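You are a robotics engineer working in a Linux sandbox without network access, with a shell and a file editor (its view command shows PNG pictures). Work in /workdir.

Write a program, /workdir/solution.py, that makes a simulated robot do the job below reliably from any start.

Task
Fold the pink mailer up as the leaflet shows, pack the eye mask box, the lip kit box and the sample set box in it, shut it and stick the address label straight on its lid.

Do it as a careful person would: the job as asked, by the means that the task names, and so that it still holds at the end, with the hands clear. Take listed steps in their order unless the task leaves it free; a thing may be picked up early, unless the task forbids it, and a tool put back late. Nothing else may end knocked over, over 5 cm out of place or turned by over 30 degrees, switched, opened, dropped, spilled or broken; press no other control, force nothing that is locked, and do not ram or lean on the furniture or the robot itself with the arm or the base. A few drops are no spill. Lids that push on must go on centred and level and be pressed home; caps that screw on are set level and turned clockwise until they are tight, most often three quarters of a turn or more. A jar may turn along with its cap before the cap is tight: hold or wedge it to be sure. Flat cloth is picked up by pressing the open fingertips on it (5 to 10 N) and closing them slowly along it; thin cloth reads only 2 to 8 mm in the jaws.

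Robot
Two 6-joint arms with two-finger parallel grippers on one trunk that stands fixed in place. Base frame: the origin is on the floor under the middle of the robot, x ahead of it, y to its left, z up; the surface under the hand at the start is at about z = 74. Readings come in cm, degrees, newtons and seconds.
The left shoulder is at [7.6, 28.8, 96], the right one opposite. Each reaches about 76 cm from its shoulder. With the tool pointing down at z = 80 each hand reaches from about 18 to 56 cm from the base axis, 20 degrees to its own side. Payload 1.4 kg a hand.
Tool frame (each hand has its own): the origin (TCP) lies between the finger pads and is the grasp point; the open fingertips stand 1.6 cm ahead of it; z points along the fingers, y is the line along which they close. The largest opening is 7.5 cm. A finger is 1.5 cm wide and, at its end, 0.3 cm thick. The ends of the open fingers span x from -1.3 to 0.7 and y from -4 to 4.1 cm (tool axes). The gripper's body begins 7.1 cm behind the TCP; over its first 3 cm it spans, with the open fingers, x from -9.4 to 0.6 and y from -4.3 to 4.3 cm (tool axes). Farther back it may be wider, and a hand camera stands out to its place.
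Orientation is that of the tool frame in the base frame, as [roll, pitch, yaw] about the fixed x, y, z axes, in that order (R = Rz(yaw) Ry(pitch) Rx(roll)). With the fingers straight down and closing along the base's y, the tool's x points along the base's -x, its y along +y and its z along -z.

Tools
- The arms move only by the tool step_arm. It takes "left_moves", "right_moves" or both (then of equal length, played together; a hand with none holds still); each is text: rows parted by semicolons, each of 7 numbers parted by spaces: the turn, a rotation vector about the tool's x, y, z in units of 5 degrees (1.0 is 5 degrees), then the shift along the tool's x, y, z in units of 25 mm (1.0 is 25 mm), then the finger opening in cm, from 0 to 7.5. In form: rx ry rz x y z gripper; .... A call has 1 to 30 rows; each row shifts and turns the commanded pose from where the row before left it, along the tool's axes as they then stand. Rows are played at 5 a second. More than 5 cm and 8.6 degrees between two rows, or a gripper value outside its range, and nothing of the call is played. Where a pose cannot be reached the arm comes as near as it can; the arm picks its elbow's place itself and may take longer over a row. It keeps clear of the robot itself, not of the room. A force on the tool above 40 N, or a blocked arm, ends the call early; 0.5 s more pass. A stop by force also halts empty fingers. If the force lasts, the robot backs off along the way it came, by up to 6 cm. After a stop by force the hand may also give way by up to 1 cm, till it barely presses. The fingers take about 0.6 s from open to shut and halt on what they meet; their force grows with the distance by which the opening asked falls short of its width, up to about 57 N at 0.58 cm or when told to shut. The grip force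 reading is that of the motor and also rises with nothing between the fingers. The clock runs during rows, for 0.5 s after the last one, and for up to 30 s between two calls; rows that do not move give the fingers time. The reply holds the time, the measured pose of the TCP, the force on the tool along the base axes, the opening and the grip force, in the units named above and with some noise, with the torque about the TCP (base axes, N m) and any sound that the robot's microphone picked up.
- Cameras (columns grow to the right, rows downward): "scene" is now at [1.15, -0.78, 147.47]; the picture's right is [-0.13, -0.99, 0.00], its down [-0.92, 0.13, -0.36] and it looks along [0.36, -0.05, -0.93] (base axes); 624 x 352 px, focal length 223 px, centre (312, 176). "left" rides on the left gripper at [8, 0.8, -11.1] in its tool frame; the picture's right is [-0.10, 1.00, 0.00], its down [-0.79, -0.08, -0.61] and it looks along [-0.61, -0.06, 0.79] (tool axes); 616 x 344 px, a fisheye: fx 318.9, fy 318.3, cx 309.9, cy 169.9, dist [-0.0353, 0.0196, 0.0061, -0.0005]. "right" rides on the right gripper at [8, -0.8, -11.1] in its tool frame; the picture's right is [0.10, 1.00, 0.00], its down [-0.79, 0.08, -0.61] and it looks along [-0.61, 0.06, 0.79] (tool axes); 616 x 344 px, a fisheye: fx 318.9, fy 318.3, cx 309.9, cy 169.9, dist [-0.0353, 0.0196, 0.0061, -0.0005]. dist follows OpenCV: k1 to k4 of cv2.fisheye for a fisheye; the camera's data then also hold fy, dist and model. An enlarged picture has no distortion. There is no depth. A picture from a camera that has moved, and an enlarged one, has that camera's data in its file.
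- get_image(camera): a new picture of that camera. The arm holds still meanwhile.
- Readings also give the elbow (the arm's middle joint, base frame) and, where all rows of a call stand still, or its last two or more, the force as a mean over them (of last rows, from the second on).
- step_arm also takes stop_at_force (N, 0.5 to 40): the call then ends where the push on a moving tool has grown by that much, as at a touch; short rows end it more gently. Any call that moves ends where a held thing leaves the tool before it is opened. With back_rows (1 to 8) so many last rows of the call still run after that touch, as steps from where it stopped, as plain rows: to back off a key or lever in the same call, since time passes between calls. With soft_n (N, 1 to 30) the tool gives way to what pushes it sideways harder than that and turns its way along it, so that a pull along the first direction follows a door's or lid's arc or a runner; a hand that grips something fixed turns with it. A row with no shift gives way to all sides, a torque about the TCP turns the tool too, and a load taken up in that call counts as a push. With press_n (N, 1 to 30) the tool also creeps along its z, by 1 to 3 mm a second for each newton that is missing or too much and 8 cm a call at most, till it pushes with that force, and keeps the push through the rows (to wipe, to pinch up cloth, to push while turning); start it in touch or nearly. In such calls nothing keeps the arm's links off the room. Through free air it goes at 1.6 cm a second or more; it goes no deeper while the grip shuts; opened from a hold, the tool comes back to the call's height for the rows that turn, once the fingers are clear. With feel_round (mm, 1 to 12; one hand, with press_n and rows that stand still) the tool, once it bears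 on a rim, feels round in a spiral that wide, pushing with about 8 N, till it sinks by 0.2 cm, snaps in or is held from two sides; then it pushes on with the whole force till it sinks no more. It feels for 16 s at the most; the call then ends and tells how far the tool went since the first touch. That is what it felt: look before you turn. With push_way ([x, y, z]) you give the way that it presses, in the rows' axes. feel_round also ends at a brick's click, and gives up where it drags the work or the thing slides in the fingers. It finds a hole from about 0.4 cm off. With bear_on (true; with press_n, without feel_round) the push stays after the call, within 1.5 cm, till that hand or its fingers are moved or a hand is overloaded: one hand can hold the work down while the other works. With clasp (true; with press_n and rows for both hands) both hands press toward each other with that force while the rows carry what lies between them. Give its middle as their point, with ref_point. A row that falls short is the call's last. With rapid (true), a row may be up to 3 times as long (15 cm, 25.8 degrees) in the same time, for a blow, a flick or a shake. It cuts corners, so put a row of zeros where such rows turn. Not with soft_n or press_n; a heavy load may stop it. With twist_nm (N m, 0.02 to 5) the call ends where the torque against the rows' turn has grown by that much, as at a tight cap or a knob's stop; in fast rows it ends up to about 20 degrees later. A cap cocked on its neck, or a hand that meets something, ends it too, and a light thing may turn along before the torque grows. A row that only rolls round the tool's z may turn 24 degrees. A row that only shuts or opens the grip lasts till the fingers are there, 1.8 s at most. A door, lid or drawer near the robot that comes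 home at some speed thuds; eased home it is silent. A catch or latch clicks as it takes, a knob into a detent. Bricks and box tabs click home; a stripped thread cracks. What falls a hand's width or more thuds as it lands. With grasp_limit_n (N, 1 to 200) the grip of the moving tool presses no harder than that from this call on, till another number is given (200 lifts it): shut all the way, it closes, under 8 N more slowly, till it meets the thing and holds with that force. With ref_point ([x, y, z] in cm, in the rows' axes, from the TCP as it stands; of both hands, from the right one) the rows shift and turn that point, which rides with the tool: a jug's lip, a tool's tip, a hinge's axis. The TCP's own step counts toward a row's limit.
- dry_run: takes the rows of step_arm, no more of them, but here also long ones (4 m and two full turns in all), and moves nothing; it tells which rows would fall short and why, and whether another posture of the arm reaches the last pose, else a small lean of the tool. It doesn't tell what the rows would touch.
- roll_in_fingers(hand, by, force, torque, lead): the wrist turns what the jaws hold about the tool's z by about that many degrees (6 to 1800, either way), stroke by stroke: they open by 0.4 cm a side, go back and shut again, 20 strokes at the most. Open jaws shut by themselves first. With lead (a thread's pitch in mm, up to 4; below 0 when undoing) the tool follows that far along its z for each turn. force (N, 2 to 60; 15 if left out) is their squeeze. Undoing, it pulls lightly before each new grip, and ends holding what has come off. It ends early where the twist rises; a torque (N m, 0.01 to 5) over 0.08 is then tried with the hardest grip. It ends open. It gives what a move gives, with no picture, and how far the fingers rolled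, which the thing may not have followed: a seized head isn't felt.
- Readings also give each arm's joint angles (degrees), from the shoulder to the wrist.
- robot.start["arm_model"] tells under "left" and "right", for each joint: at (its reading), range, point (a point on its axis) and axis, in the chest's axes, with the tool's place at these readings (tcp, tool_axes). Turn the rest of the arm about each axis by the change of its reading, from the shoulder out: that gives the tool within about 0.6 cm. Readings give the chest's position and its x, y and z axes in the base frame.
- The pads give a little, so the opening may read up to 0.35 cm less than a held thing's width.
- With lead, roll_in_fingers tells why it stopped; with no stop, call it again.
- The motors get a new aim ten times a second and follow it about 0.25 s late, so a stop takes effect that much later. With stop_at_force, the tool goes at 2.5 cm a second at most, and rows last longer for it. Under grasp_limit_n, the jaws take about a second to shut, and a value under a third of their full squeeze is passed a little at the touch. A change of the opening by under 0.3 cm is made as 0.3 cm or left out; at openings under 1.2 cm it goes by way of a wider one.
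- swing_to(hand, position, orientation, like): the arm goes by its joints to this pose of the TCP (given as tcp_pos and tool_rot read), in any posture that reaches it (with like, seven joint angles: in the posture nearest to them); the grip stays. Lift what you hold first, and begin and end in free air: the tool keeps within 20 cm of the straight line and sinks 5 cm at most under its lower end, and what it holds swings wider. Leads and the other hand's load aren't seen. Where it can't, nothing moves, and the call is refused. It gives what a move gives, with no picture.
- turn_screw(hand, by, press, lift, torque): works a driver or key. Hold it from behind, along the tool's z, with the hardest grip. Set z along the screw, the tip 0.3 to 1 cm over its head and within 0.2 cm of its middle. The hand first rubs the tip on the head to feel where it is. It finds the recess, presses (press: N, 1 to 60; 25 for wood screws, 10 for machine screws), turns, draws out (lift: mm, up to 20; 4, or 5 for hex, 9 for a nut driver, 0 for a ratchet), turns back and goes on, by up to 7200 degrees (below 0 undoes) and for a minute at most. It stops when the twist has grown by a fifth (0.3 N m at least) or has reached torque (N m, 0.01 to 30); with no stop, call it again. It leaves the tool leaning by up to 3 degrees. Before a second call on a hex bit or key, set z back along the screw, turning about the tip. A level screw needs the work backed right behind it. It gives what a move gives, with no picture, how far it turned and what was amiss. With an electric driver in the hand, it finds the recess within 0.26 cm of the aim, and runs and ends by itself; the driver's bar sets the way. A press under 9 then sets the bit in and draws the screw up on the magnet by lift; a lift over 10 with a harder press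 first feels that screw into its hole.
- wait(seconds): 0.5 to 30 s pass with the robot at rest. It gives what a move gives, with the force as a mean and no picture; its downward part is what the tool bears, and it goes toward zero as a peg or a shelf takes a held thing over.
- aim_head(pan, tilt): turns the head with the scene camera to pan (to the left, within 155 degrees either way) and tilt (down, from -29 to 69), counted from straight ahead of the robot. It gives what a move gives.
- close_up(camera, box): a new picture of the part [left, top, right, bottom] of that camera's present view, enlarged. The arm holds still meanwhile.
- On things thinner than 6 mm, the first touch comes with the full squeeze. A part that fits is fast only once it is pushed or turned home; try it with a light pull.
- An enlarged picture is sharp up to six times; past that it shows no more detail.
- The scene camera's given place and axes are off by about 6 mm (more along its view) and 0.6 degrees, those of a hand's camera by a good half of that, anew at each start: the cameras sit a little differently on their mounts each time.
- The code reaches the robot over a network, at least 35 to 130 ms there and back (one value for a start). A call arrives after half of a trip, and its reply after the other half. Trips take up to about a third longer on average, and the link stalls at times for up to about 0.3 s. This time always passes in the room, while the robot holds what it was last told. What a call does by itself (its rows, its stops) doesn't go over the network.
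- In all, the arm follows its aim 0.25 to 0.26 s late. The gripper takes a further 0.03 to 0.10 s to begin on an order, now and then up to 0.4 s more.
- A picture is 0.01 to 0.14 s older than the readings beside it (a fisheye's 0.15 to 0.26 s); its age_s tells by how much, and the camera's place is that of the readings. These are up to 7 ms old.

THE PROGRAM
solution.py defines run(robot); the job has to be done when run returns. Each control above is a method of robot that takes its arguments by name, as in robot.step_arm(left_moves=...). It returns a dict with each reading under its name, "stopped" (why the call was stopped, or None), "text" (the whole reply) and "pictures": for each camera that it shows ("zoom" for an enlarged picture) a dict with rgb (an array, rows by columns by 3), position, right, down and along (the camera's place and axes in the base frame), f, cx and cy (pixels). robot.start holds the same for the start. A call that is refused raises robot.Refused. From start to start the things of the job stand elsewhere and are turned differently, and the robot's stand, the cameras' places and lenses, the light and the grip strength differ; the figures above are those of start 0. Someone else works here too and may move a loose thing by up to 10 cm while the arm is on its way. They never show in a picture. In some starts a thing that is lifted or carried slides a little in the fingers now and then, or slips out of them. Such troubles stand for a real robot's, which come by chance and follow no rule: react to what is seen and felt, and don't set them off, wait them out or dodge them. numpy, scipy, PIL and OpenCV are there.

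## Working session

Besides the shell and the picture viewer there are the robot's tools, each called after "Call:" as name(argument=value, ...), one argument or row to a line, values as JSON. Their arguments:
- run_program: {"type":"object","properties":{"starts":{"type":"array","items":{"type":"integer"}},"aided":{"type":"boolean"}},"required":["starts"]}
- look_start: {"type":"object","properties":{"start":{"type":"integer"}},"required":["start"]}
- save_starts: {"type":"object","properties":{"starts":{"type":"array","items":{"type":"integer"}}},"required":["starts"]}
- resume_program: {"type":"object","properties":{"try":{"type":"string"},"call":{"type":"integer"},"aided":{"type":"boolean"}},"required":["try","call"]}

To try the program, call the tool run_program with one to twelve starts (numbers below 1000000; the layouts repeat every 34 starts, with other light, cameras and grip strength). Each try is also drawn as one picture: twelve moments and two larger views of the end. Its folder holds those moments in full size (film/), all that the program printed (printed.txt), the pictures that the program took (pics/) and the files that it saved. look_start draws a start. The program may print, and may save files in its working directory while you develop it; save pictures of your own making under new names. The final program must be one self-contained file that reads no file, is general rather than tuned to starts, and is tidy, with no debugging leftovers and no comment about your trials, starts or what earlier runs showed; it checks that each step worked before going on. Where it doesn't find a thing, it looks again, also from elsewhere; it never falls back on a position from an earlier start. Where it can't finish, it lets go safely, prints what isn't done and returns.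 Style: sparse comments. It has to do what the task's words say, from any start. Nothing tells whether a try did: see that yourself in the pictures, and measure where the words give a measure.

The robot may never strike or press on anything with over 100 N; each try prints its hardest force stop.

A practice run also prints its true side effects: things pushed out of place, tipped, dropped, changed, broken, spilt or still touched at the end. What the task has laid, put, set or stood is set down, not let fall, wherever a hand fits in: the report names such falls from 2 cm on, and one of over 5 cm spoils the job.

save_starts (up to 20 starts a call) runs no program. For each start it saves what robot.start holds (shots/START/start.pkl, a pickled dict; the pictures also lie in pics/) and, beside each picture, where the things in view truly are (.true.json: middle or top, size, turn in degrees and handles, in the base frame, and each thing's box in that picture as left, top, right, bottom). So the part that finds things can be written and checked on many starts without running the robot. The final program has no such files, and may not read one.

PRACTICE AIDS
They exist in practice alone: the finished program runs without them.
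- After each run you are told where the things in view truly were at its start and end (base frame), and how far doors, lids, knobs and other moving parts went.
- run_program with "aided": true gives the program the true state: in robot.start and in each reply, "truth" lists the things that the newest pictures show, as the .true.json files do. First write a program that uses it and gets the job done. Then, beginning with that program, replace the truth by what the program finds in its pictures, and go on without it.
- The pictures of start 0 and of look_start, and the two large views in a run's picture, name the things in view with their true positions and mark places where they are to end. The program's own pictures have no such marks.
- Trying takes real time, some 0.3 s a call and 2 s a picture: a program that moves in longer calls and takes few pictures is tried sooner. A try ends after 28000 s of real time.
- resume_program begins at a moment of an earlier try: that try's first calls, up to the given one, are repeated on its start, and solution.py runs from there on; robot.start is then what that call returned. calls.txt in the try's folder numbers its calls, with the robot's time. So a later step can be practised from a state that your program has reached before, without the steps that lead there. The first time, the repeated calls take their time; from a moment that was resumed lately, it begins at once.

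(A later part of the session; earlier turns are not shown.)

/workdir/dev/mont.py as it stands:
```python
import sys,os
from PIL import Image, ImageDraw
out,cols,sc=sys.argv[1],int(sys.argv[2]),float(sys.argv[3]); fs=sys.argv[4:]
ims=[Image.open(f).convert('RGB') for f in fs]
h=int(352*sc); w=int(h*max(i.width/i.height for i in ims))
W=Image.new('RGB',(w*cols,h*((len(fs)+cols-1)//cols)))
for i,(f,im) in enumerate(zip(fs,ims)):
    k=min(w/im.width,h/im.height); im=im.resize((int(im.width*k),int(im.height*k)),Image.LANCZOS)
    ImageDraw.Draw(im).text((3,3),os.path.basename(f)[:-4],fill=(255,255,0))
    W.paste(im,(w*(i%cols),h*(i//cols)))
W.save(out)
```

```bash
cd /workdir && cat src/c_view.py src/d_model.py src/e_fit.py src/f_job.py
```

```text
class View:
    """A picture with its camera's corrected pose."""

    def __init__(self, pic, rig, arm=None):
        self.pic, self.rig, self.arm = pic, rig, arm
        self.rgb = cv2.GaussianBlur(pic["rgb"].astype(np.float32), (0, 0), 0.8) + 6
        self.light = np.log(self.rgb[..., 1])
        self.red = np.log(self.rgb[..., 0]) - self.light
        self.blue = np.log(self.rgb[..., 2]) - self.light
        self.size = V(*self.rgb.shape[1::-1])
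        self.given = V(*pic["position"]), np.array([pic["right"], pic["down"], pic["along"]], float)
        if arm:
            self.q, self.opening = arm.q, arm.opening
            self.mount = (self.given[0] - arm.read_p) @ arm.read_R, self.given[1] @ arm.read_R
        self.place()

    def pose(self, error):
        if not self.arm:
            eye, axes = self.given
            return eye + error[:3] @ axes, turn(error[3:]).T @ axes
        p, R = self.arm.true_pose(self.q, error)
        return p + R @ (self.mount[0] + error[12:15]), self.mount[1] @ turn(error[15:]).T @ R.T

    def place(self, error=None, slip=np.zeros(6)):
        """Set the camera's pose from the calibration and a small slip of this one picture."""
        if error is None:
            error = self.arm.error if self.arm else self.rig.head_error
        eye, axes = self.pose(error)
        self.eye, self.axes = eye + slip[:3], axes @ turn(slip[3:]).T

    def pose_jacobian(self, error):
        eye, axes = self.pose(error)
        moved = [self.pose(error + 0.1 * e) for e in np.eye(len(error))]
        return np.array([np.r_[p - eye, rotvec(a.T @ axes)] for p, a in moved]).T / 0.1

    def px(self, points):
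        d, pic = (np.asarray(points, float) - self.eye) @ self.axes.T, self.pic
        if pic.get("model") == "fisheye":
            r = np.hypot(d[..., 0], d[..., 1]) + 1e-9
            t = np.arctan2(r, d[..., 2])
            scale = t * np.polyval(np.r_[pic["dist"][::-1], 1], t * t) / r
        else:
            scale = 1 / np.maximum(d[..., 2], 1e-3)
        return d[..., :2] * scale[..., None] * (pic["f"], pic.get("fy", pic["f"])) + (pic["cx"] - 0.5, pic["cy"] - 0.5)

    def rays(self, px):
        pic = self.pic
        d = (np.asarray(px, float) + 0.5 - (pic["cx"], pic["cy"])) / (pic["f"], pic.get("fy", pic["f"]))
        depth = np.ones(d.shape[:-1])
        if pic.get("model") == "fisheye":
            r = t = np.linalg.norm(d, axis=-1) + 1e-9
            for _ in range(6):
                t = r / np.polyval(np.r_[pic["dist"][::-1], 1], t * t)
            depth = r / np.tan(t)
        return np.concatenate([d, depth[..., None]], -1) @ self.axes

    def on_level(self, px, z):
        rays = self.rays(px)
        return self.eye + rays * ((z - self.eye[2]) / np.minimum(rays[..., 2:], -1e-6))

    def sees(self, points, border=3):
        px = self.px(points)
        ahead = (points - self.eye) @ self.axes[2] > 2
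        return ahead & (px > border).all(-1) & (px < self.size - 1 - border).all(-1)

    def sample(self, image, px):
        px = px.astype(np.float32)
        return cv2.remap(image, px[..., 0], px[..., 1], cv2.INTER_LINEAR, borderMode=cv2.BORDER_REPLICATE)

    def gradient(self, points, normal):
        """How the picture's coordinate along each normal grows as the point moves."""
        return np.stack([((self.px(points + 0.01 * e) - self.px(points - 0.01 * e)) * normal).sum(-1) / 0.02
                         for e in np.eye(3)], -1)


# The blank in flat coordinates: u along the floor, v towards the lid, z up from the table.
CARD = 0.3
WALL = 6.3


def _panels():
    ear = [(8.98, 6.25), (14.1, 6.25), (14.42, 6.6), (14.42, 10.4), (12.0, 11.72), (8.98, 11.98)]
    wing = [(8.18, 12.4), (9.3, 12.7), (10.4, 13.35), (11.5, 14.35), (12.5, 15.7), (13.5, 17.3),
            (13.5, 21.25), (8.18, 23.0)]
    tuck = [(7.72, 23.64), (7.72, 27.3), (7.55, 28.1), (7.1, 28.75), (6.5, 29.17), (5.7, 29.32)]

    def flip(outline, a, b=1):
        return [(a * u, b * v) for u, v in outline]

    def both(outline):
        return outline + flip(outline, -1)[::-1]

    # name: parent, point on the crease, its axis, outline
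    out = {"floor": (None, (0, 0), (1, 0), both([(9.33, -5.9), (9.33, 5.9)])),
           "front": ("floor", (0, -5.9), (-1, 0),
                     both([(9.0, -5.9), (9.0, -12.12), (1.05, -12.12), (0.85, -11.5), (0.35, -11.1)])),
           "back": ("floor", (0, 5.9), (1, 0), both([(9.0, 5.9), (9.0, 12.19)])),
           "lid": ("back", (0, 12.19), (1, 0), both([(8.18, 12.19), (8.18, 23.64)])),
           "tuck": ("lid", (0, 23.64), (1, 0), both(tuck))}
    for side, k in (("R", 1), ("L", -1)):
        for name, parent, u, outline in (
                ("outer", "floor", 9.33, [(9.33, -6.0), (15.63, -6.0), (15.63, 6.0), (9.33, 6.0)]),
                ("top", "outer" + side, 15.63, [(15.63, -5.6), (16.31, -5.6), (16.31, 5.6), (15.63, 5.6)]),
                ("inner", "top" + side, 16.31, [(16.31, -5.6), (22.42, -5.3), (22.42, 5.3), (16.31, 5.6)]),
                ("earF", "front", 8.98, flip(ear, 1, -1)), ("earB", "back", 8.98, ear), ("wing", "lid", 8.18, wing)):
            out[name + side] = (parent, (u * k, 0), (0, -k), flip(outline, k))
    return out


PANELS = _panels()
NAMES = list(PANELS)


def _carries():
    """carries[i, j]: the crease of panel i moves panel j."""
    out = np.eye(len(NAMES), dtype=bool)
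    for j, name in enumerate(NAMES[1:], 1):
        out[:, j] |= out[:, NAMES.index(PANELS[name][0])]
    return out


def _layout():
    ids = np.full((1000, 1000), -1, np.int8)
    for i, name in enumerate(NAMES):
        mask = np.zeros(ids.shape, np.uint8)
        cv2.fillPoly(mask, [np.round((np.array(PANELS[name][3]) + (25, 15)) * 320).astype(np.int32)], 1, shift=4)
        ids[mask > 0] = i
    return ids


CARRIES = _carries()
LAYOUT = _layout()


def panel_at(uv):
    cell = np.clip(np.round((uv + (25, 15)) * 20), 0, 999).astype(int)
    return LAYOUT[cell[..., 1], cell[..., 0]]


def _edge_samples(step=0.6):
    """Rows of: panel, u, v, outward direction, the panel across the crease or -1."""
    rows = []
    for i, name in enumerate(NAMES):
        outline = np.array(PANELS[name][3])
        for a, b in zip(outline, np.roll(outline, -1, 0)):
            count = max(1, int(np.linalg.norm(b - a) / step))
            normal = unit([(b - a)[1], (a - b)[0]])
            for t in (np.arange(count) + 0.5) / count:
                p = a + (b - a) * t
                out = normal if panel_at(p - 0.15 * normal) == i else -normal
                other = int(panel_at(p + 0.12 * out))
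                joined = other >= 0 and (PANELS[NAMES[other]][0] == name or PANELS[name][0] == NAMES[other])
                rows.append((i, *p, *out, other if joined else -1))
    return np.array(rows)


EDGES = _edge_samples()


class Mailer:
    """Pose of the mailer's floor and the angles of its creases."""

    def __init__(self, R, t, angles=None):
        self.R, self.t = R, np.array(t, float)
        self.angles = {**dict.fromkeys(NAMES[1:], 0.0), **(angles or {})}
        frames = {"floor": (self.R, self.t)}
        self.pivots, self.axes = np.zeros((2, len(NAMES), 3))
        for i, name in enumerate(NAMES[1:], 1):
            parent, point, axis, _ = PANELS[name]
            pivot, Q = V(*point, CARD / 2), turn(V(*axis, 0) * self.angles[name])
            R, t = frames[parent]
            frames[name] = R @ Q, t + R @ (pivot - Q @ pivot)
            self.pivots[i], self.axes[i] = R @ pivot + t, R @ V(*axis, 0)
        self.Rs, self.ts = (np.array(part) for part in zip(*frames.values()))

    @classmethod
    def lying(cls, x, y, yaw, angles=None):
        return cls(rz(yaw), V(x, y, TABLE), angles)

    def __call__(self, u, v, z=0.0):
        return self.t + self.R @ V(u, v, z)

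    def __getitem__(self, crease):
        return self.angles[crease]

    def local(self, points):
        return (np.asarray(points) - self.t) @ self.R

    @property
    def yaw(self):
        return bearing(self.R[:, 0])

    def bent(self, **angles):
        return Mailer(self.R, self.t, {**self.angles, **angles})

    def on(self, panel, u, v, z=CARD / 2):
        i = NAMES.index(panel)
        return self.Rs[i] @ V(u, v, z) + self.ts[i]

    def first_hit(self, eye, points, skip=None):
        """Along the rays from the eye through the points: the nearest panel and its range (1 at the point)."""
        start = np.einsum("kji,kj->ki", self.Rs, eye - self.ts)
        way = (points - eye) @ self.Rs
        reach = (CARD / 2 - start[:, None, 2]) / np.where(np.abs(way[..., 2]) < 1e-6, 1e-6, way[..., 2])
        hit = panel_at(start[:, None, :2] + reach[..., None] * way[..., :2]) == np.arange(len(NAMES))[:, None]
        if skip is not None:
            hit[skip, np.arange(len(points))] = False
        reach = np.where(hit & (reach > 0), reach, np.inf)
        best = reach.min(0)
        return np.where(np.isfinite(best), reach.argmin(0), -1), best


Matches = namedtuple("Matches", "panel points normal offset scale tried")


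def edge_matches(view, m, reach):
    """The model's visible edges and how far from them (px) the picture shows them, within reach (cm)."""
    k = EDGES[:, 0].astype(int)
    Rs, ts = m.Rs[k], m.ts[k]
    facing = np.sign(((view.eye - ts) * Rs[:, :, 2]).sum(1))
    points = np.einsum("nij,nj->ni", Rs, np.c_[EDGES[:, 1:3], CARD / 2 * (1 + facing)]) + ts
    outward = np.einsum("nij,nj->ni", Rs[:, :, :2], EDGES[:, 3:5])
    sight = points - view.eye
    dist = np.linalg.norm(sight, axis=1)
    across = np.cross(sight, np.cross(outward, Rs[:, :, 2]))
    across *= (np.sign((across * outward).sum(1)) / (np.linalg.norm(across, axis=1) + 1e-9))[:, None]
    ok = view.sees(points) & (np.abs((Rs[:, :, 2] * sight).sum(1)) > 0.12 * dist)
    ok &= m.first_hit(view.eye, points - 0.15 * outward, k)[1] > 1 - 0.25 / dist
    ok &= np.maximum(*[m.first_hit(view.eye, points + s * across, k)[0] for s in (0.35, 0.7)]) < 0
    if not ok.any():
        return None
    k, points, across, dist = k[ok], points[ok], across[ok], dist[ok]
    px = view.px(points)
    along = view.px(points + 0.1 * np.cross(outward, Rs[:, :, 2])[ok]) - px
    normal = along[:, ::-1] * (1, -1) / (np.linalg.norm(along, axis=1)[:, None] + 1e-9)
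    normal *= np.sign((normal * (view.px(points + 0.1 * across) - px)).sum(1))[:, None]
    scale = view.pic["f"] / dist
    span = np.clip(reach * scale, 2.5, 45)[:, None]
    steps = np.arange(-int(span.max()) - 6, int(span.max()) + 7)
    line = px[:, None] + steps[None, :, None] * normal[:, None]
    red, light = view.sample(view.red, line), view.sample(view.light, line)
    inside = (line > 0).all(2) & (line < view.size - 1).all(2)
    s = steps[4:-4]
    slope = red[:, 3:-5] - red[:, 5:-3]
    good = (red[:, :-8] - red[:, 8:] > 0.14) & (np.abs(light[:, :-8] - light[:, 8:]) < 0.45)
    good &= (np.abs(s) <= span) & inside[:, :-8] & inside[:, 8:]
    score = np.where(good, slope * np.exp(-0.5 * (s / span) ** 2), 0)
    row, j = np.arange(len(k)), np.clip(score.argmax(1), 1, len(s) - 2)
    a, b, c = slope[row, j - 1], slope[row, j], slope[row, j + 1]
    found = (score[row, j] > 0.03) & (b >= a) & (b >= c)
    offset = s[j] + np.clip(0.5 * (a - c) / np.minimum(a - 2 * b + c, -1e-6), -0.5, 0.5)
    return Matches(k[found], points[found], normal[found], offset[found], scale[found], len(k))


def fingertip(view, k):
    """Where a hand's camera shows the end of an open finger against the pink card, or None."""
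    p, R = view.arm.true_pose(view.q)
    x, y = np.round(view.px(p + R @ V(0.6, k * 3.9, 1.62))).astype(int) - 28
    patch = cv2.resize(view.rgb[y:y + 56, x:x + 56, 0], None, fx=4, fy=4, interpolation=cv2.INTER_CUBIC)
    finger, ground = np.percentile(patch[-24:], 15), np.median(patch[:40])
    if np.percentile(view.red[y:y + 20, x + 8:x + 48], 5) < 0.15:
        return None
    count, labels, stats, _ = cv2.connectedComponentsWithStats((patch < (finger + ground) / 2).astype(np.uint8))
    if count < 2 or ground < 1.7 * finger:
        return None
    rows, columns = np.nonzero(labels == 1 + stats[1:, cv2.CC_STAT_AREA].argmax())
    top = rows.min()
    end = columns[rows < top + 12]
    around = patch[max(0, top - 40):max(1, top - 12), max(0, end.min() - 24):end.max() + 24]
    if top < 30 or rows.max() < len(patch) - 1 or np.ptp(end) > 48 or around.min() < 0.8 * ground:
        return None
    return V(x, y) + (V(end.mean(), top) - 1.5) / 4


def calibrate_camera(arm, views):
    """Fit the hand camera's mount to the fingertips: the arm's errors and their information matrix."""
    info = np.diag(arm.SPREAD ** -2.0)
    seen = {k: [px for px in (fingertip(view, k) for view in views) if px is not None] for k in (-1, 1)}
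    seen = {k: np.median(px, 0) for k, px in seen.items() if px}
    if not seen:
        return arm.error, info

    def misses(error):
        views[0].place(error)
        p, R = arm.true_pose(views[0].q, error)
        return np.concatenate([views[0].px(p + R @ V(0.6, k * 3.9, 1.62)) - px for k, px in seen.items()])

    miss = misses(arm.error)
    J = np.stack([misses(arm.error + 0.1 * e) - miss for e in np.eye(len(info))], 1) / 0.1
    info = info + J.T @ J
    return arm.error - np.linalg.solve(info, J.T @ miss), info


Fit = namedtuple("Fit", "mailer share count spread")


def fit_mailer(views, start, shift=1.5, spin=4.0, free=None, priors=None, reaches=(2.5, 1.8, 1.2, 0.8, 0.5, 0.35)):
    """Fit the mailer's pose and its free creases {name: spread} to the views.

    With priors {arm or None: (mean, information)}, the calibration of those cameras is fitted too.
    """
    free, priors = free or {}, priors or {}
    creases = [NAMES.index(name) for name in free]
    slips = [V(.1, .1, .1, .2, .2, .2) if view.arm else V(.03, .03, .03, .02, .02, .02) for view in views]
    spread = np.r_[shift, shift, 0.03, 0.1, 0.1, spin, list(free.values()), np.concatenate(slips)]
    own, first, blocks = 6 + len(free), len(spread), {}
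    for key, (mean, _) in priors.items():
        blocks[key], first = slice(first, first + len(mean)), first + len(mean)
    info, x = np.zeros((first, first)), np.zeros(first)
    info[:len(spread), :len(spread)] = np.diag(spread ** -2.0)
    for key, block in blocks.items():
        info[block, block] = priors[key][1]
    camera = [view.pose_jacobian(priors[view.arm][0]) if view.arm in priors else None for view in views]

    def state():
        for i, view in enumerate(views):
            error = priors[view.arm][0] + x[blocks[view.arm]] if view.arm in priors else None
            view.place(error, x[own + 6 * i:own + 6 * i + 6])
        angles = {name: start[name] + change for name, change in zip(free, x[6:])}
        return Mailer(turn(x[3:6]) @ start.R, start.t + x[:3], {**start.angles, **angles})

    for reach in reaches:
        m, rows, offsets, scales, tried = state(), [], [], [], 0
        for i, view in enumerate(views):
            e = edge_matches(view, m, reach)
            if not e or not len(e.panel):
                continue
            g = view.gradient(e.points, e.normal)
            J = np.zeros((len(g), len(x)))
            J[:, :6] = np.c_[g, np.radians(np.cross(e.points - m.t, g))]
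            for j, c in enumerate(creases):
                J[:, 6 + j] = np.radians(np.cross(e.points - m.pivots[c], g) @ m.axes[c]) * CARRIES[c, e.panel]
            J[:, own + 6 * i:own + 6 * i + 6] = moved = -np.c_[g, np.radians(np.cross(e.points - view.eye, g))]
            if camera[i] is not None:
                J[:, blocks[view.arm]] = moved @ camera[i]
            rows.append(J)
            offsets.append(e.offset)
            scales.append(e.scale)
            tried += e.tried
        if not rows:
            return Fit(start, 0.0, 0, dict(free))
        J, offset, scale = np.vstack(rows), np.concatenate(offsets), np.concatenate(scales)
        step = np.zeros(len(x))
        for _ in range(6):
            weight = 1 / (1 + ((offset - J @ step) / np.maximum(0.35 * reach * scale, 1.2)) ** 2) ** 2
            weight /= 1.5 ** 2 + (0.12 * scale) ** 2
            H = J.T @ (J * weight[:, None]) + info
            step = np.linalg.solve(H, J.T @ (weight * offset) - info @ x)
        x += step
    m = state()
    for key, block in blocks.items():
        if key:
            key.error = priors[key][0] + x[block]
        else:
            views[0].rig.head_error = priors[key][0] + x[block]
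    close = int((np.abs(offset - J @ step) < np.maximum(1.5, 0.15 * scale)).sum())
    return Fit(m, close / tried, close, dict(zip(free, np.sqrt(np.diag(np.linalg.inv(H)))[6:])))


class Plan:
    """The view warped onto a level plane, as seen from straight above."""

    def __init__(self, view, z, x_range, y_range, step):
        xs, ys = np.arange(*x_range, step), np.arange(*y_range, step)
        self.origin, self.step = V(xs[0], ys[0]), step
        self.points = np.stack([*np.meshgrid(xs, ys), np.full((len(ys), len(xs)), z)], -1)
        self.seen = view.sees(self.points, 1)
        px = view.px(self.points)
        self.red, self.blue, self.light = (view.sample(image, px) for image in (view.red, view.blue, view.light))

    def xy(self, cell):
        return self.origin + self.step * np.asarray(cell, float)


def table_colour(view):
    plan = Plan(view, TABLE, (25, 60), (-45, 30), 1.0)
    grey = plan.seen & (np.abs(plan.red) < 0.2) & (np.abs(plan.blue) < 0.25) & (plan.light > 4.2)
    return [np.median(image[grey]) for image in (plan.red, plan.blue, plan.light)]


def find_blank(view):
    """Coarse pose of the flat blank and the share of it that shows pink."""
    plan = Plan(view, TABLE + CARD, (-10, 100), (-65, 70), 0.5)
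    red, blue, light = table_colour(view)
    pink = plan.seen & (plan.red - red > 0.2) & (plan.red - red < 0.9) & (plan.blue - blue > -0.08)
    bare = plan.seen & ~pink & (plan.light > light - 0.5)
    evidence = pink.astype(np.float32) - bare
    grid = np.stack(np.meshgrid(*[np.arange(-31, 31.1, 0.5)] * 2), -1)
    best = (-np.inf,)
    for yaw in range(-180, 180, 3):
        shape = (panel_at(grid @ rz(yaw)[:2, :2]) >= 0).astype(np.float32)
        _, score, _, cell = cv2.minMaxLoc(cv2.matchTemplate(evidence, shape, cv2.TM_CCORR))
        best = max(best, (score / shape.sum(), *(plan.xy(cell) + 31), yaw))
    return Mailer.lying(*best[1:]), best[0]


class Job:
    def __init__(self, robot):
        self.rig = Rig(robot)
        self.left, self.right = self.rig.left, self.rig.right
        self.m = None

    def park_pose(self, arm):
        return at(V(27, 33 * arm.side, 97), ori(0), 7.5).freely()

    def park(self, *arms):
        self.rig.move({arm: [self.park_pose(arm)] for arm in arms})

    def survey(self):
        """Find the blank and calibrate both arms and all cameras against it."""
        rig = self.rig
        self.park(self.left, self.right)
        rig.call("aim_head", pan=0, tilt=62)
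        whole = rig.scene_view()
        m, score = find_blank(whole)
        if score < 0.6:
            raise Failed("the flat mailer was not found")
        m = fit_mailer([whole], m).mailer
        views = [whole, rig.scene_view(m(0, 7), 42)]
        priors = {None: (np.zeros(6), np.diag(rig.HEAD_SPREAD ** -2.0))}
        for arm in (self.right, self.left):
            own = []
            for heading, tilt, roll, height in ((15, 10, 0, 15), (75, 12, 0, 10), (45, 30, 55, 9)):
                R = ori(-arm.side * heading, tilt, -arm.side * roll)
                sight = R @ unit(V(-7.4, 0, 12.7))
                spots = sorted((m(u, v) for u, v in ((0, 0), (0, 6), (0, 12), (0, 18), (10, 0), (-10, 0))),
                               key=lambda p: np.linalg.norm(p[:2] - (45, 0)))
                poses = [at(p + sight * height / sight[2], R, 7.5) for p in spots]
                pose = next((p for p in poses if (p.p - 18 * R[:, 2])[0] > 21 and arm.reaches([p])), None)
                if pose:
                    rig.go(arm, pose, pose)
                    own.append(rig.hand_view(arm))
            self.park(arm)
            priors[arm] = calibrate_camera(arm, own)
            views += own
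        fit = fit_mailer(views, m, priors=priors)
        if fit.share < 0.4:
            raise Failed("the cameras do not agree on the mailer's place")
        self.m = fit.mailer
```

```bash
cd /workdir && cat dev/dbg.py dev/lib.py dev/e034.py dev/e035.py dev/e.py dev/dry.py dev/mk.sh dev/last.sh dev/env.py
```

```text
import pickle, json, time
np.set_printoptions(suppress=True,linewidth=200,precision=2)
TRUE={"front wall":"front","back wall":"back","lid":"lid","tuck flap":"tuck"}
for s_,k_ in (("left","L"),("right","R")):
    for a_,b_ in (("outer wall","outer"),("wall top","top"),("inner wall","inner"),("front ear","earF"),("back ear","earB"),("lid wing","wing")): TRUE[s_+" "+a_]=b_+k_
def things(r):
    t=r.get("truth") or []
    return t.get("things",[]) if isinstance(t,dict) else t
def truth(r):
    out={}
    for t in things(r):
        if "now" in t and t["name"][12:] in TRUE: out[TRUE[t["name"][12:]]]=t["now"]
        if t["name"]=="pink mailer": out["M"]=(t["centre"],t["yaw"],t["tilt"])
    return out
def draw(view,m,color=(0,255,0),im=None):
    if im is None: im=np.ascontiguousarray(view.pic["rgb"][:,:,::-1]).copy()
    for i,n in enumerate(NAMES):
        poly=np.array(PANELS[n][3]); pts=np.concatenate([np.linspace(a,b,8) for a,b in zip(poly,np.roll(poly,-1,0))])
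        P=np.c_[pts,np.full(len(pts),0.15)]@m.Rs[i].T+m.ts[i]
        if ((P-view.eye)@view.axes[2]).min()<0.5: continue
        cv2.polylines(im,[np.round(view.px(P)*8).astype(np.int32)],True,color,1,cv2.LINE_AA,3)
    return im
def sheet(ims,cols,name,size=(624,352)):
    ims=[cv2.resize(i,size,interpolation=cv2.INTER_AREA) for i in ims]; ims+=[ims[0]*0]*(-len(ims)%cols)
    cv2.imwrite(name,np.vstack([np.hstack(ims[i:i+cols]) for i in range(0,len(ims),cols)]))
class Fake:
    def __init__(s,start): s.start=start
def save(job,name):
    r=job.rig
    pickle.dump(dict(head=r.head_error,scene={k:v for k,v in r.scene.items()},m=(job.m.R,job.m.t,job.m.angles),
        arms={h:{k:v for k,v in a.__dict__.items()} for h,a in r.arms.items()},
        extra={k:v for k,v in job.__dict__.items() if k not in('rig','left','right','m')}),open(name+".pkl","wb"))
    print("SAVED",name,"after call",NCALL[0],"t",r.reply.get("time_s"))
def restore(robot,path):
    d=pickle.load(open(path,"rb")); job=Job.__new__(Job); r=job.rig=Rig.__new__(Rig)
    r.robot=robot; r.head_error=d["head"]; r.scene=d["scene"]; r.reply=robot.start; r.arms={}
    for h,s in d["arms"].items():
        a=r.arms[h]=Arm.__new__(Arm); a.push=np.zeros(3); a.__dict__.update(s); setattr(r,h,a); setattr(job,h,a)
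    job.m=Mailer(*d["m"]); job.__dict__.update(d["extra"]); return job
NCALL=[0]
_call=Rig.call
STD=("time_s","left_","right_","left joints","right joints","chest","head pan")
def _logged(self,name,**a):
    r=_call(self,name,**a); NCALL[0]+=1
    for l in r["text"].split("\n"):
        if l and not l.startswith(STD) and name!="get_image" and name!="close_up": print("   NOTE",NCALL[0],l[:300])
    return r
Rig.call=_logged
def tell(job,arm,tag="",finger=0):
    g=arm.goal; off=TIP+finger*g.grip/2*Y
    print(f"{tag} [{NCALL[0]}] {arm.name} tip",job.m.local(arm.tip(finger)),"goal",job.m.local(g.p+g.R@off),"F",arm.force@job.m.R,"dq",arm.q-arm.aim,"open",arm.opening)
def see(job,tag="",uvz=(0,5,3),half=32):
    v=job.rig.scene_view(job.m(*uvz),half); t=truth(job.rig.reply)
    print("SEE",NCALL[0],tag,{k:x for k,x in t.items() if k=="M" or abs(x)>0.8}); return v
def peek(job,arm,tag=""):
    v=job.rig.hand_view(arm); t=truth(job.rig.reply)
    print("PEEK",NCALL[0],tag,{k:x for k,x in t.items() if k=="M" or abs(x)>0.8}); return v

def closeup(job,arm,finger,tag=""):
    p,R,g=arm.pose[:3]; c=V(310,140)+V(finger*g/2*21.7,0)
    job.rig.call("close_up",camera=arm.name,box=[int(c[0]-80),int(c[1]-45),int(c[0]+80),int(c[1]+45)]); t=truth(job.rig.reply)
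    print("CLOSE",NCALL[0],tag,{k:x for k,x in t.items() if k=="M" or abs(x)>0.8})
def micro(job,arm,finger,tag="",half=28):
    p,R,g=arm.pose[:3]; c=V(310,150)+V(finger*g/2*21.7,0)
    job.rig.call("close_up",camera=arm.name,box=[int(c[0]-half),int(c[1]-half),int(c[0]+half),int(c[1]+half)]); t=truth(job.rig.reply)
    print("MICRO",NCALL[0],tag,{k:x for k,x in t.items() if k=="M" or abs(x)>0.3})
def scoop_way(E,d,r,R,f,top,g=3.0):
    """E: point of the edge on the table, d inward"""
    H=E+r*d+0.15*Z
    def arc(a,rr=r,force=2.5,grip=g):
        c,s=cs(a); out=-c*d+s*Z
        return at(H+rr*out,R,grip,f,-force*out)
    return H,arc
def scoop_tool(d,tilt,f,lean=0):
    c,s=cs(tilt); n=d*c+Z*s
    return turn(n*lean)@tool(d*s-Z*c,-f*n)
def carried(pose,Q,centre,shift=np.zeros(3)):
    return pose._replace(p=centre+shift+Q@(pose.p-centre),R=Q@pose.R)
def refit(job,m,free,tag="",uvz=(0,3,4),half=34,shift=1.0,spin=3.0):
    job.m=m; v=see(job,tag,uvz,half); fit=fit_mailer([v],m,shift,spin,free); job.m=fit.mailer
    print("   FIT",fit.mailer.t[:2],round(fit.mailer.yaw,1),{k:(round(fit.mailer[k]),float(round(fit.spread[k],1))) for k in free},round(fit.share,2),fit.count)
    cv2.imwrite(f"fit{NCALL[0]:03d}.png",draw(v,fit.mailer)); return fit.mailer
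def ear_pose(m,ear,r,lean,grip,finger=0,h=3.0,sense=1):
    """fingers in the ear's plane, tips r from its crease"""
    k=1 if ear[-1]=="R" else -1; w=1 if ear[3]=="B" else -1
    i=NAMES.index(ear); R=m.Rs[i]; c,s=cs(lean)
    return at(m.on(ear,k*(8.98+r),w*(5.9+h)),tool(R@V(-k*c,-w*s,0),sense*R[:,2]),grip,finger)
def wall_pose(m,th,grip,u=-4.5,r=3.8,lean=30,off=0,finger=0):
    """fingers along the front wall, tips r from its crease; u<0: left hand"""
    mm=m.bent(front=th); R=mm.Rs[NAMES.index("front")]; c,s=cs(lean); k=-np.sign(u)
    return at(mm.on("front",u,-5.9-r,0.15+off),tool(R@V(k*s,c,0),k*R[:,2]),grip,finger)
def pitched(m,a,**ang):
    """front end raised by a about the back crease"""
    Q=turn(-a*m.R[:,0]); c=m(0,5.9,0); return Mailer(Q@m.R,c+Q@(m.t-c),{**m.angles,**ang})
def between(a,b,t): return Mailer.lying(*(a.t+t*(b.t-a.t))[:2],a.yaw+t*wrap(b.yaw-a.yaw))
def side_tool(m,k,tilt,lean):
    """closing in the u-z plane, pointing inward by tilt and to the lid by lean; +y finger is the inner one for k=1"""
    c,s=cs(tilt); cl,sl=cs(lean)
    return tool(m.R@V(-k*s*cl,sl,-c*cl),m.R@V(-c,0,k*s))
def between(a,b,t): return Mailer.lying(*(a.t+t*(b.t-a.t))[:2],a.yaw+t*wrap(b.yaw-a.yaw))
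def run(robot):
    job=restore(robot,"/workdir/runs/021_start4/cal.pkl"); NCALL[0]=18; rig=job.rig; m=job.m
    L,Rt=job.left,job.right; U,W=m.R[:,0],m.R[:,1]
    RH=ori(-30,12); P=m(-4,5,0.3); gh=7
    d=-U; f=-1; R=scoop_tool(d,8,f); E=m(14.42,8.8); g=4; H=E+5.44*d+0.15*Z
    def arc(a,tilt=8,r=5.44,F=6): c,s=cs(a); return at(H+r*(-c*d+s*Z),scoop_tool(d,tilt,f),g,f,F*(cs(a/2)[0]*d-cs(a/2)[1]*Z))
    rig.move({L:[at(P+8*Z,RH,gh),at(P+1*Z,RH,gh)],Rt:[at(E-1.5*d+8*Z,R,g,f),at(E-1.5*d+1.5*Z,R,g,f)]})
    rig.go(L,at(P,RH,gh),at(P,RH,gh,push=-16*Z),speed=0.7)
    rig.go(Rt,at(E-1.0*d+0.1*Z,R,g,f),at(E-1.0*d+0.1*Z,R,g,f,-1.5*Z),at(E+0.1*Z,R,g,f,-1*Z),at(E+0.1*Z,R,g,f,-1*Z+6*d),speed=0.7)
    rig.go(Rt,*[arc(a) for a in range(4,57,4)]); tell(job,Rt,"lift",f); micro(job,Rt,f,half=40)
    rig.go(Rt,arc(45,8,6.2,0),arc(25,25,8,0),arc(3,42,7,0),speed=2); micro(job,Rt,f,half=60)
    rig.go(Rt,arc(4,42,4.5,0),arc(15,42,3.2,0),arc(42,45,2.4,0),speed=1); tell(job,Rt,"in",f); micro(job,Rt,f,half=60)
    def ep(mm,a,th,g=0,lean=34,f=0,h=3.6): return ear_pose(mm.bent(earBR=a,back=th),"earBR",2.4,lean,g,f,h=h)
    rig.go(Rt,*[ep(m,45,0,g,0,f,2.9) for g in (3,2,1)],*[ep(m,45,0,0,0,0,2.9)]*3); tell(job,Rt,"shut")
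    if Rt.opening<0.1 and robot.__class__.__name__!="Dry": return
    rig.go(L,at(P+1*Z,RH,gh),at(P+10*Z,RH,gh),job.park_pose(L))
    m1=Mailer.lying(36,1,-113); m2=Mailer.lying(39,0,-88)
    rig.go(Rt,*[ep(between(m,m1,t),45,6,0,0,0,2.9) for t in np.linspace(0,1,6)],ep(m1,42,0,0,0,0,2.9),speed=2); job.m=m1
    rig.go(Rt,ep(m1,42,0,1.5,0,0,2.9),ep(m1,42,0,1.5,0,0,2.9),ep(m1,42,0,1.5),*[ep(m1,42,0)]*4); tell(job,Rt,"regrasp"); see(job); save(job,"ear")
    def sweep(th): return ep(between(m1,m2,np.clip((th-20)/70,0,1)),np.interp(th,(0,60,90,115),(42,22,10,0)),th)
    a0=0
    for a1 in (60,100,125,140):
        rig.go(Rt,*[sweep(th) for th in np.linspace(a0,a1,7)[1:]]); a0=a1; job.m=between(m1,m2,np.clip((a1-20)/70,0,1)); tell(job,Rt,a1); see(job)
    rig.go(Rt,*[ep(m2,np.interp(th,(40,100),(18,4)),th) for th in range(130,39,-10)]); see(job)
    mp=pitched(m2,18); A=wall_pose(mp,45,6,lean=25)
    rig.go(L,A._replace(p=A.p-7*A.R[:,2]+8*Z),A._replace(p=A.p-7*A.R[:,2])); peek(job,L); save(job,"pitched")
def run(robot):
    job=restore(robot,"/workdir/runs/034_start4/pitched.pkl"); NCALL[0]=44; rig=job.rig; m2=job.m
    L,Rt=job.left,job.right
    def ep(mm,a,th,g=0,lean=34,f=0,h=3.6): return ear_pose(mm.bent(earBR=a,back=th),"earBR",2.4,lean,g,f,h=h)
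    m2=job.m=Mailer.lying(39,1,-102); rig.go(Rt,ep(m2,22,40),ep(m2,24,28),speed=2,spin=4); see(job)
    mp=pitched(m2,28); wp=lambda g,off:wall_pose(mp,30,g,lean=25,off=off); A=wp(7,-1.5)
    rig.go(L,A._replace(p=A.p-6*A.R[:,2]),A,speed=2); peek(job,L)
    rig.go(L,wp(5,-1),wp(3,-.5),wp(1,0),wp(0,0),wp(0,0),wp(0,0)); tell(job,L,"H2")
    A=Rt.goal._replace(grip=3); rig.go(Rt,A,A,A.back(6)); job.park(Rt)
    m=Mailer.lying(39,2,-98)
    rig.go(L,*[wall_pose(pitched(between(m2,m,t),28*(1-t)),30+56*t,0,lean=25) for t in np.linspace(0,1,8)]); tell(job,L,"down")
    m=refit(job,m.bent(front=86,back=70,earBR=15),dict(front=4,back=8,earBR=10,wingR=8)); save(job,"h2")
    def back(a): c,s=cs(a); return at(m(9+4*c+0.4*s,6.1-4*s+0.5*c,2),side_tool(m,1,45,np.interp(a,(0,120),(0,30))),0)
    S=back(-20); U=m.R[:,0]
    rig.go(Rt,S.moved(6*U+6*Z).freely(),S._replace(p=S.p+4*U),S)
    for a0,a1 in ((0,90),(105,150)):
        rig.go(Rt,*[back(a) for a in range(a0,a1+1,15)],speed=2); tell(job,Rt,a1); peek(job,Rt); see(job,uvz=(4,0,3),half=20)
    rig.go(Rt,back(120),back(90),back(70),back(70)._replace(p=back(70).p+4*U+6*Z))
    def front(a): c,s=cs(a); return at(m(9+3.6*c+0.4*s,-5.9+3.6*s-0.6*c,3.8),side_tool(m,1,20,np.interp(a,(0,120),(10,0))),0)
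    S=front(-30)
    rig.go(Rt,S.moved(8*Z).freely(),S); peek(job,Rt)
    rig.go(Rt,*[front(a) for a in range(-15,151,15)],speed=2); tell(job,Rt,"front"); see(job,uvz=(4,0,3),half=20)
    rig.go(Rt,front(120),front(90),front(60),front(60)._replace(p=front(60).p+4*U+8*Z)); job.park(Rt); see(job,uvz=(4,0,3),half=20); save(job,"ears")
def run(robot):
    job=restore(robot,"/workdir/runs/035_start4/ears.pkl"); NCALL[0]=68; rig=job.rig; m=job.m
    L,Rt=job.left,job.right
    m=refit(job,m.bent(front=81,back=47,earBR=55,earFR=62),dict(front=3,back=4,earBR=5,earFR=5),shift=1.5)
    U,W=m.R[:,0],m.R[:,1]
    def front(a): c,s=cs(a); return at(m(9+3.6*c+0.4*s,-6.4+3.6*s-0.6*c,3.8),side_tool(m,1,20,np.interp(a,(0,120),(10,0))),0)
    S=front(30); rig.go(Rt,S.moved(8*Z).freely(),S)
    rig.go(Rt,*[front(a) for a in range(45,136,15)],speed=2); see(job,"max1",uvz=(4,0,3),half=20)
    rig.go(Rt,*[front(a) for a in range(120,29,-15)],speed=2); see(job,"rest1",uvz=(4,0,3),half=20)
    for i in range(4): rig.go(Rt,*[front(a) for a in list(range(45,136,15))+list(range(120,29,-15))],speed=2)
    see(job,"rest5",uvz=(4,0,3),half=20)
    rig.go(Rt,*[front(a) for a in range(45,136,15)],speed=2); see(job,"max",uvz=(4,0,3),half=20)
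    rig.call("wait",seconds=30); rig.go(Rt,*[front(a) for a in range(120,29,-15)],speed=2); see(job,"rest30s",uvz=(4,0,3),half=20)
    rig.go(Rt,*[front(a) for a in range(45,200,15)],speed=2); tell(job,Rt); see(job,"far",uvz=(4,0,3),half=20)
    rig.go(Rt,front(195).pushing(-4*W)); see(job,"farther",uvz=(4,0,3),half=20)
    rig.go(Rt,*[front(a) for a in range(180,29,-15)],front(30).moved(8*Z),speed=2); see(job,"rest far",uvz=(4,0,3),half=20)
    A=L.goal.opened(4); rig.go(L,A,A,A,A.back(6)); job.park(L,Rt); see(job,"released",uvz=(4,0,3),half=20)
    rig.call("wait",seconds=10);see(job,"later",uvz=(4,0,3),half=20)
# offline dry run of solution.py's run() with a kinematic fake robot (no pictures)
import sys,pickle,re
src=open('/workdir/solution.py').read(); exec(src)
class Dry:
    def __init__(s): s.start=pickle.load(open('/workdir/shots/4/start.pkl','rb'))
def _call(self,name,**a):
    NCALL[0]+=1
    for arm in self.arms.values(): arm.q=arm.aim.copy(); arm.opening=arm.grip; arm.read_p,arm.read_R=arm.forward(arm.q)[:2]
    self.reply=dict(stopped=None,text="",time_s=0); return self.reply
Rig.call=_call
_plan=Arm.plan
def plan(self,way,speed,spin):
    out=_plan(self,way,speed,spin)
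    q=np.array([o[0] for o in out]); mg=np.minimum(q-self.limits[:,0],self.limits[:,1]-q).min(0)
    rm=[self.room(qq) for qq in q]
    if min(rm)<1.0: print("  WARN call",NCALL[0]+1,self.name,"room",round(min(rm),1),"step",np.argmin(rm),"/",len(rm),"joint margin",mg.round())
    return out
Arm.plan=plan
_move=Rig.move
def move(self,ways,speed=3.0,spin=6.5,**o):
    pl={a:[s[0] for s in _plan(a,ways[a],speed,spin)] if a in ways else [a.aim] for a in (self.left,self.right)}
    l,r=pl[self.left],pl[self.right]
    g=min(self.left.gap(l[min(i,len(l)-1)],self.right,r[min(i,len(r)-1)]) for i in range(max(len(l),len(r))))
    if g<2: print("  GAP call",NCALL[0]+1,round(g,1))
    return _move(self,ways,speed,spin,**o)
Rig.move=move
see=peek=closeup=micro=lambda *a,**k:NCALL.__setitem__(0,NCALL[0]+1)
tell=save=body=lambda *a,**k:None
def refit(job,m,*a,**k): NCALL[0]+=1; job.m=m; return m
run(Dry()); print("dry ok",NCALL[0])
#!/bin/bash
cd /workdir; cat src/[a-y]_*.py dev/dbg.py dev/lib.py "$@" > solution.py; python -c "import ast;ast.parse(open('/workdir/solution.py').read())"
#!/bin/bash
# usage: last.sh cols scale from [to]  -> montage of newest run's pictures from index
cd /workdir; r=${RUN:-$(ls -d runs/* | tail -1)}; f=$(ls $r/pics/*.png | grep -v /000_ | sed -n "${3:-1},${4:-\$}p"); python dev/mont.py m1.png $1 $2 $f; echo $r $(echo $f | wc -w)
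import glob
for f in sorted(glob.glob('/workdir/src/[a-y]_*.py')): exec(open(f).read())
exec(open('/workdir/dev/dbg.py').read())
def fresh(s=21): return Job(Fake(pickle.load(open(f'/workdir/shots/{s}/start.pkl','rb'))))
```

View /workdir/start0/pics/000_scene.png

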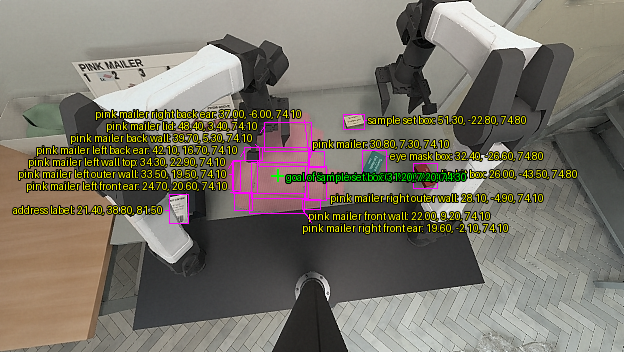

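```bash
cd /workdir
ls runs/036_start4 runs/036_start4/pics; dev/last.sh 3 0.8; ls pics; cat shots/4/pics/*scene*.true.json | head -150
```

```text
runs/036_start4:
calls.txt
film
film.png
fit069.png
pics
printed.txt
solution.py

runs/036_start4/pics:
089_zoom.json
089_zoom.png
090_zoom.json
090_zoom.png
093_zoom.json
093_zoom.png
096_zoom.json
096_zoom.png
103_zoom.json
103_zoom.png
105_zoom.json
105_zoom.png
109_zoom.json
109_zoom.png
111_zoom.json
111_zoom.png
113_zoom.json
113_zoom.png
116_zoom.json
116_zoom.png
119_zoom.json
119_zoom.png
122_zoom.json
122_zoom.png
runs/036_start4 12
{"time_s": 0.0, "things": [{"name": "pink mailer", "centre": [36.6, -5.0, 74.1], "size": [18.6, 11.8, 0.3], "yaw": -91.0, "tilt": 0, "foot_top_z": [74.0, 74.3], "box": [287, 175, 346, 212]}, {"name": "eye mask box", "centre": [46.0, -43.1, 74.8], "size": [9.2, 5.2, 1.6], "yaw": -52.0, "tilt": 0, "foot_top_z": [74.0, 75.6], "box": [403, 159, 423, 170]}, {"name": "pink mailer inside", "top": [37.0, -5.0, 74.3], "size": [14.2, 9.1], "yaw": -91.0}, {"name": "lip kit box", "centre": [29.1, -38.5, 74.8], "size": [8.2, 4.2, 1.7], "yaw": -45.0, "tilt": 0, "foot_top_z": [74.0, 75.7], "box": [408, 188, 433, 215]}, {"name": "sample set box", "centre": [51.3, -26.4, 74.8], "size": [7.0, 4.6, 1.7], "yaw": 76.0, "tilt": 0, "foot_top_z": [74.0, 75.7], "box": [358, 143, 379, 157]}, {"name": "address label", "centre": [39.3, 32.5, 81.5], "size": [7.0, 9.5, 0.0], "yaw": -111.0, "tilt": 0, "foot_top_z": [81.4, 81.6], "box": [177, 173, 211, 205]}, {"name": "pink mailer right inner wall", "centre": [36.3, -24.4, 74.1], "handles": [[36.3, -26.8, 74.1]], "moves": "turns", "axis": [-1.0, 0.02, 0.0], "pivot": [36.4, -21.3, 74.1], "now": 0.0, "shut_open": [90.0, 0.0], "box": [361, 173, 385, 204]}, {"name": "label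 feeder", "centre": [42.6, 31.2, 77.7], "size": [12.0, 11.8, 7.5], "yaw": -111.0, "tilt": 0, "foot_top_z": [74.0, 81.5], "box": [176, 160, 231, 206]}, {"name": "pink mailer right wall top", "centre": [36.4, -21.0, 74.1], "moves": "turns", "axis": [-1.0, 0.02, 0.0], "pivot": [36.4, -20.7, 74.1], "now": 0.0, "shut_open": [90.0, 0.0], "box": [359, 174, 367, 204]}, {"name": "pink mailer right front ear", "centre": [27.5, -16.5, 74.1], "handles": [[27.9, -18.6, 74.1]], "moves": "turns", "axis": [-1.0, 0.02, 0.0], "pivot": [27.4, -13.9, 74.1], "now": -0.0, "shut_open": [90.0, 0.0], "box": [346, 206, 365, 225]}, {"name": "pink mailer right outer wall", "centre": [36.4, -17.5, 74.1], "moves": "turns", "axis": [-1.0, 0.02, 0.0], "pivot": [36.5, -14.4, 74.1], "now": -0.0, "shut_open": [90.0, 0.0], "box": [341, 173, 366, 207]}, {"name": "pink mailer right back ear", "centre": [45.4, -16.8, 74.1], "handles": [[44.9, -18.9, 74.1]], "moves": "turns", "axis": [-1.0, 0.02, 0.0], "pivot": [45.6, -14.2, 74.1], "now": 0.0, "shut_open": [90.0, 0.0], "box": [337, 160, 355, 175]}, {"name": "pink mailer front wall", "centre": [27.6, -4.9, 74.1], "moves": "turns", "axis": [0.02, 1.0, 0.0], "pivot": [30.7, -4.9, 74.1], "now": 0.0, "shut_open": [90.0, 0.0], "box": [290, 207, 348, 231]}, {"name": "pink mailer left inner wall", "centre": [37.0, 14.4, 74.1], "handles": [[37.0, 16.7, 74.1]], "moves": "turns", "axis": [1.0, -0.02, 0.0], "pivot": [36.9, 11.3, 74.1], "now": 0.0, "shut_open": [90.0, 0.0], "box": [248, 183, 268, 215]}, {"name": "mailer leaflet", "centre": [63.4, 36.2, 87.3], "size": [42.0, 19.3, 26.5], "yaw": -90.0, "tilt": 0, "foot_top_z": [74.0, 100.5], "box": [93, 68, 256, 167]}, {"name": "pink mailer left wall top", "centre": [36.9, 11.0, 74.1], "moves": "turns", "axis": [1.0, -0.02,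 0.0], "pivot": [36.9, 10.6, 74.1], "now": 0.0, "shut_open": [90.0, 0.0], "box": [267, 183, 270, 214]}]}
```

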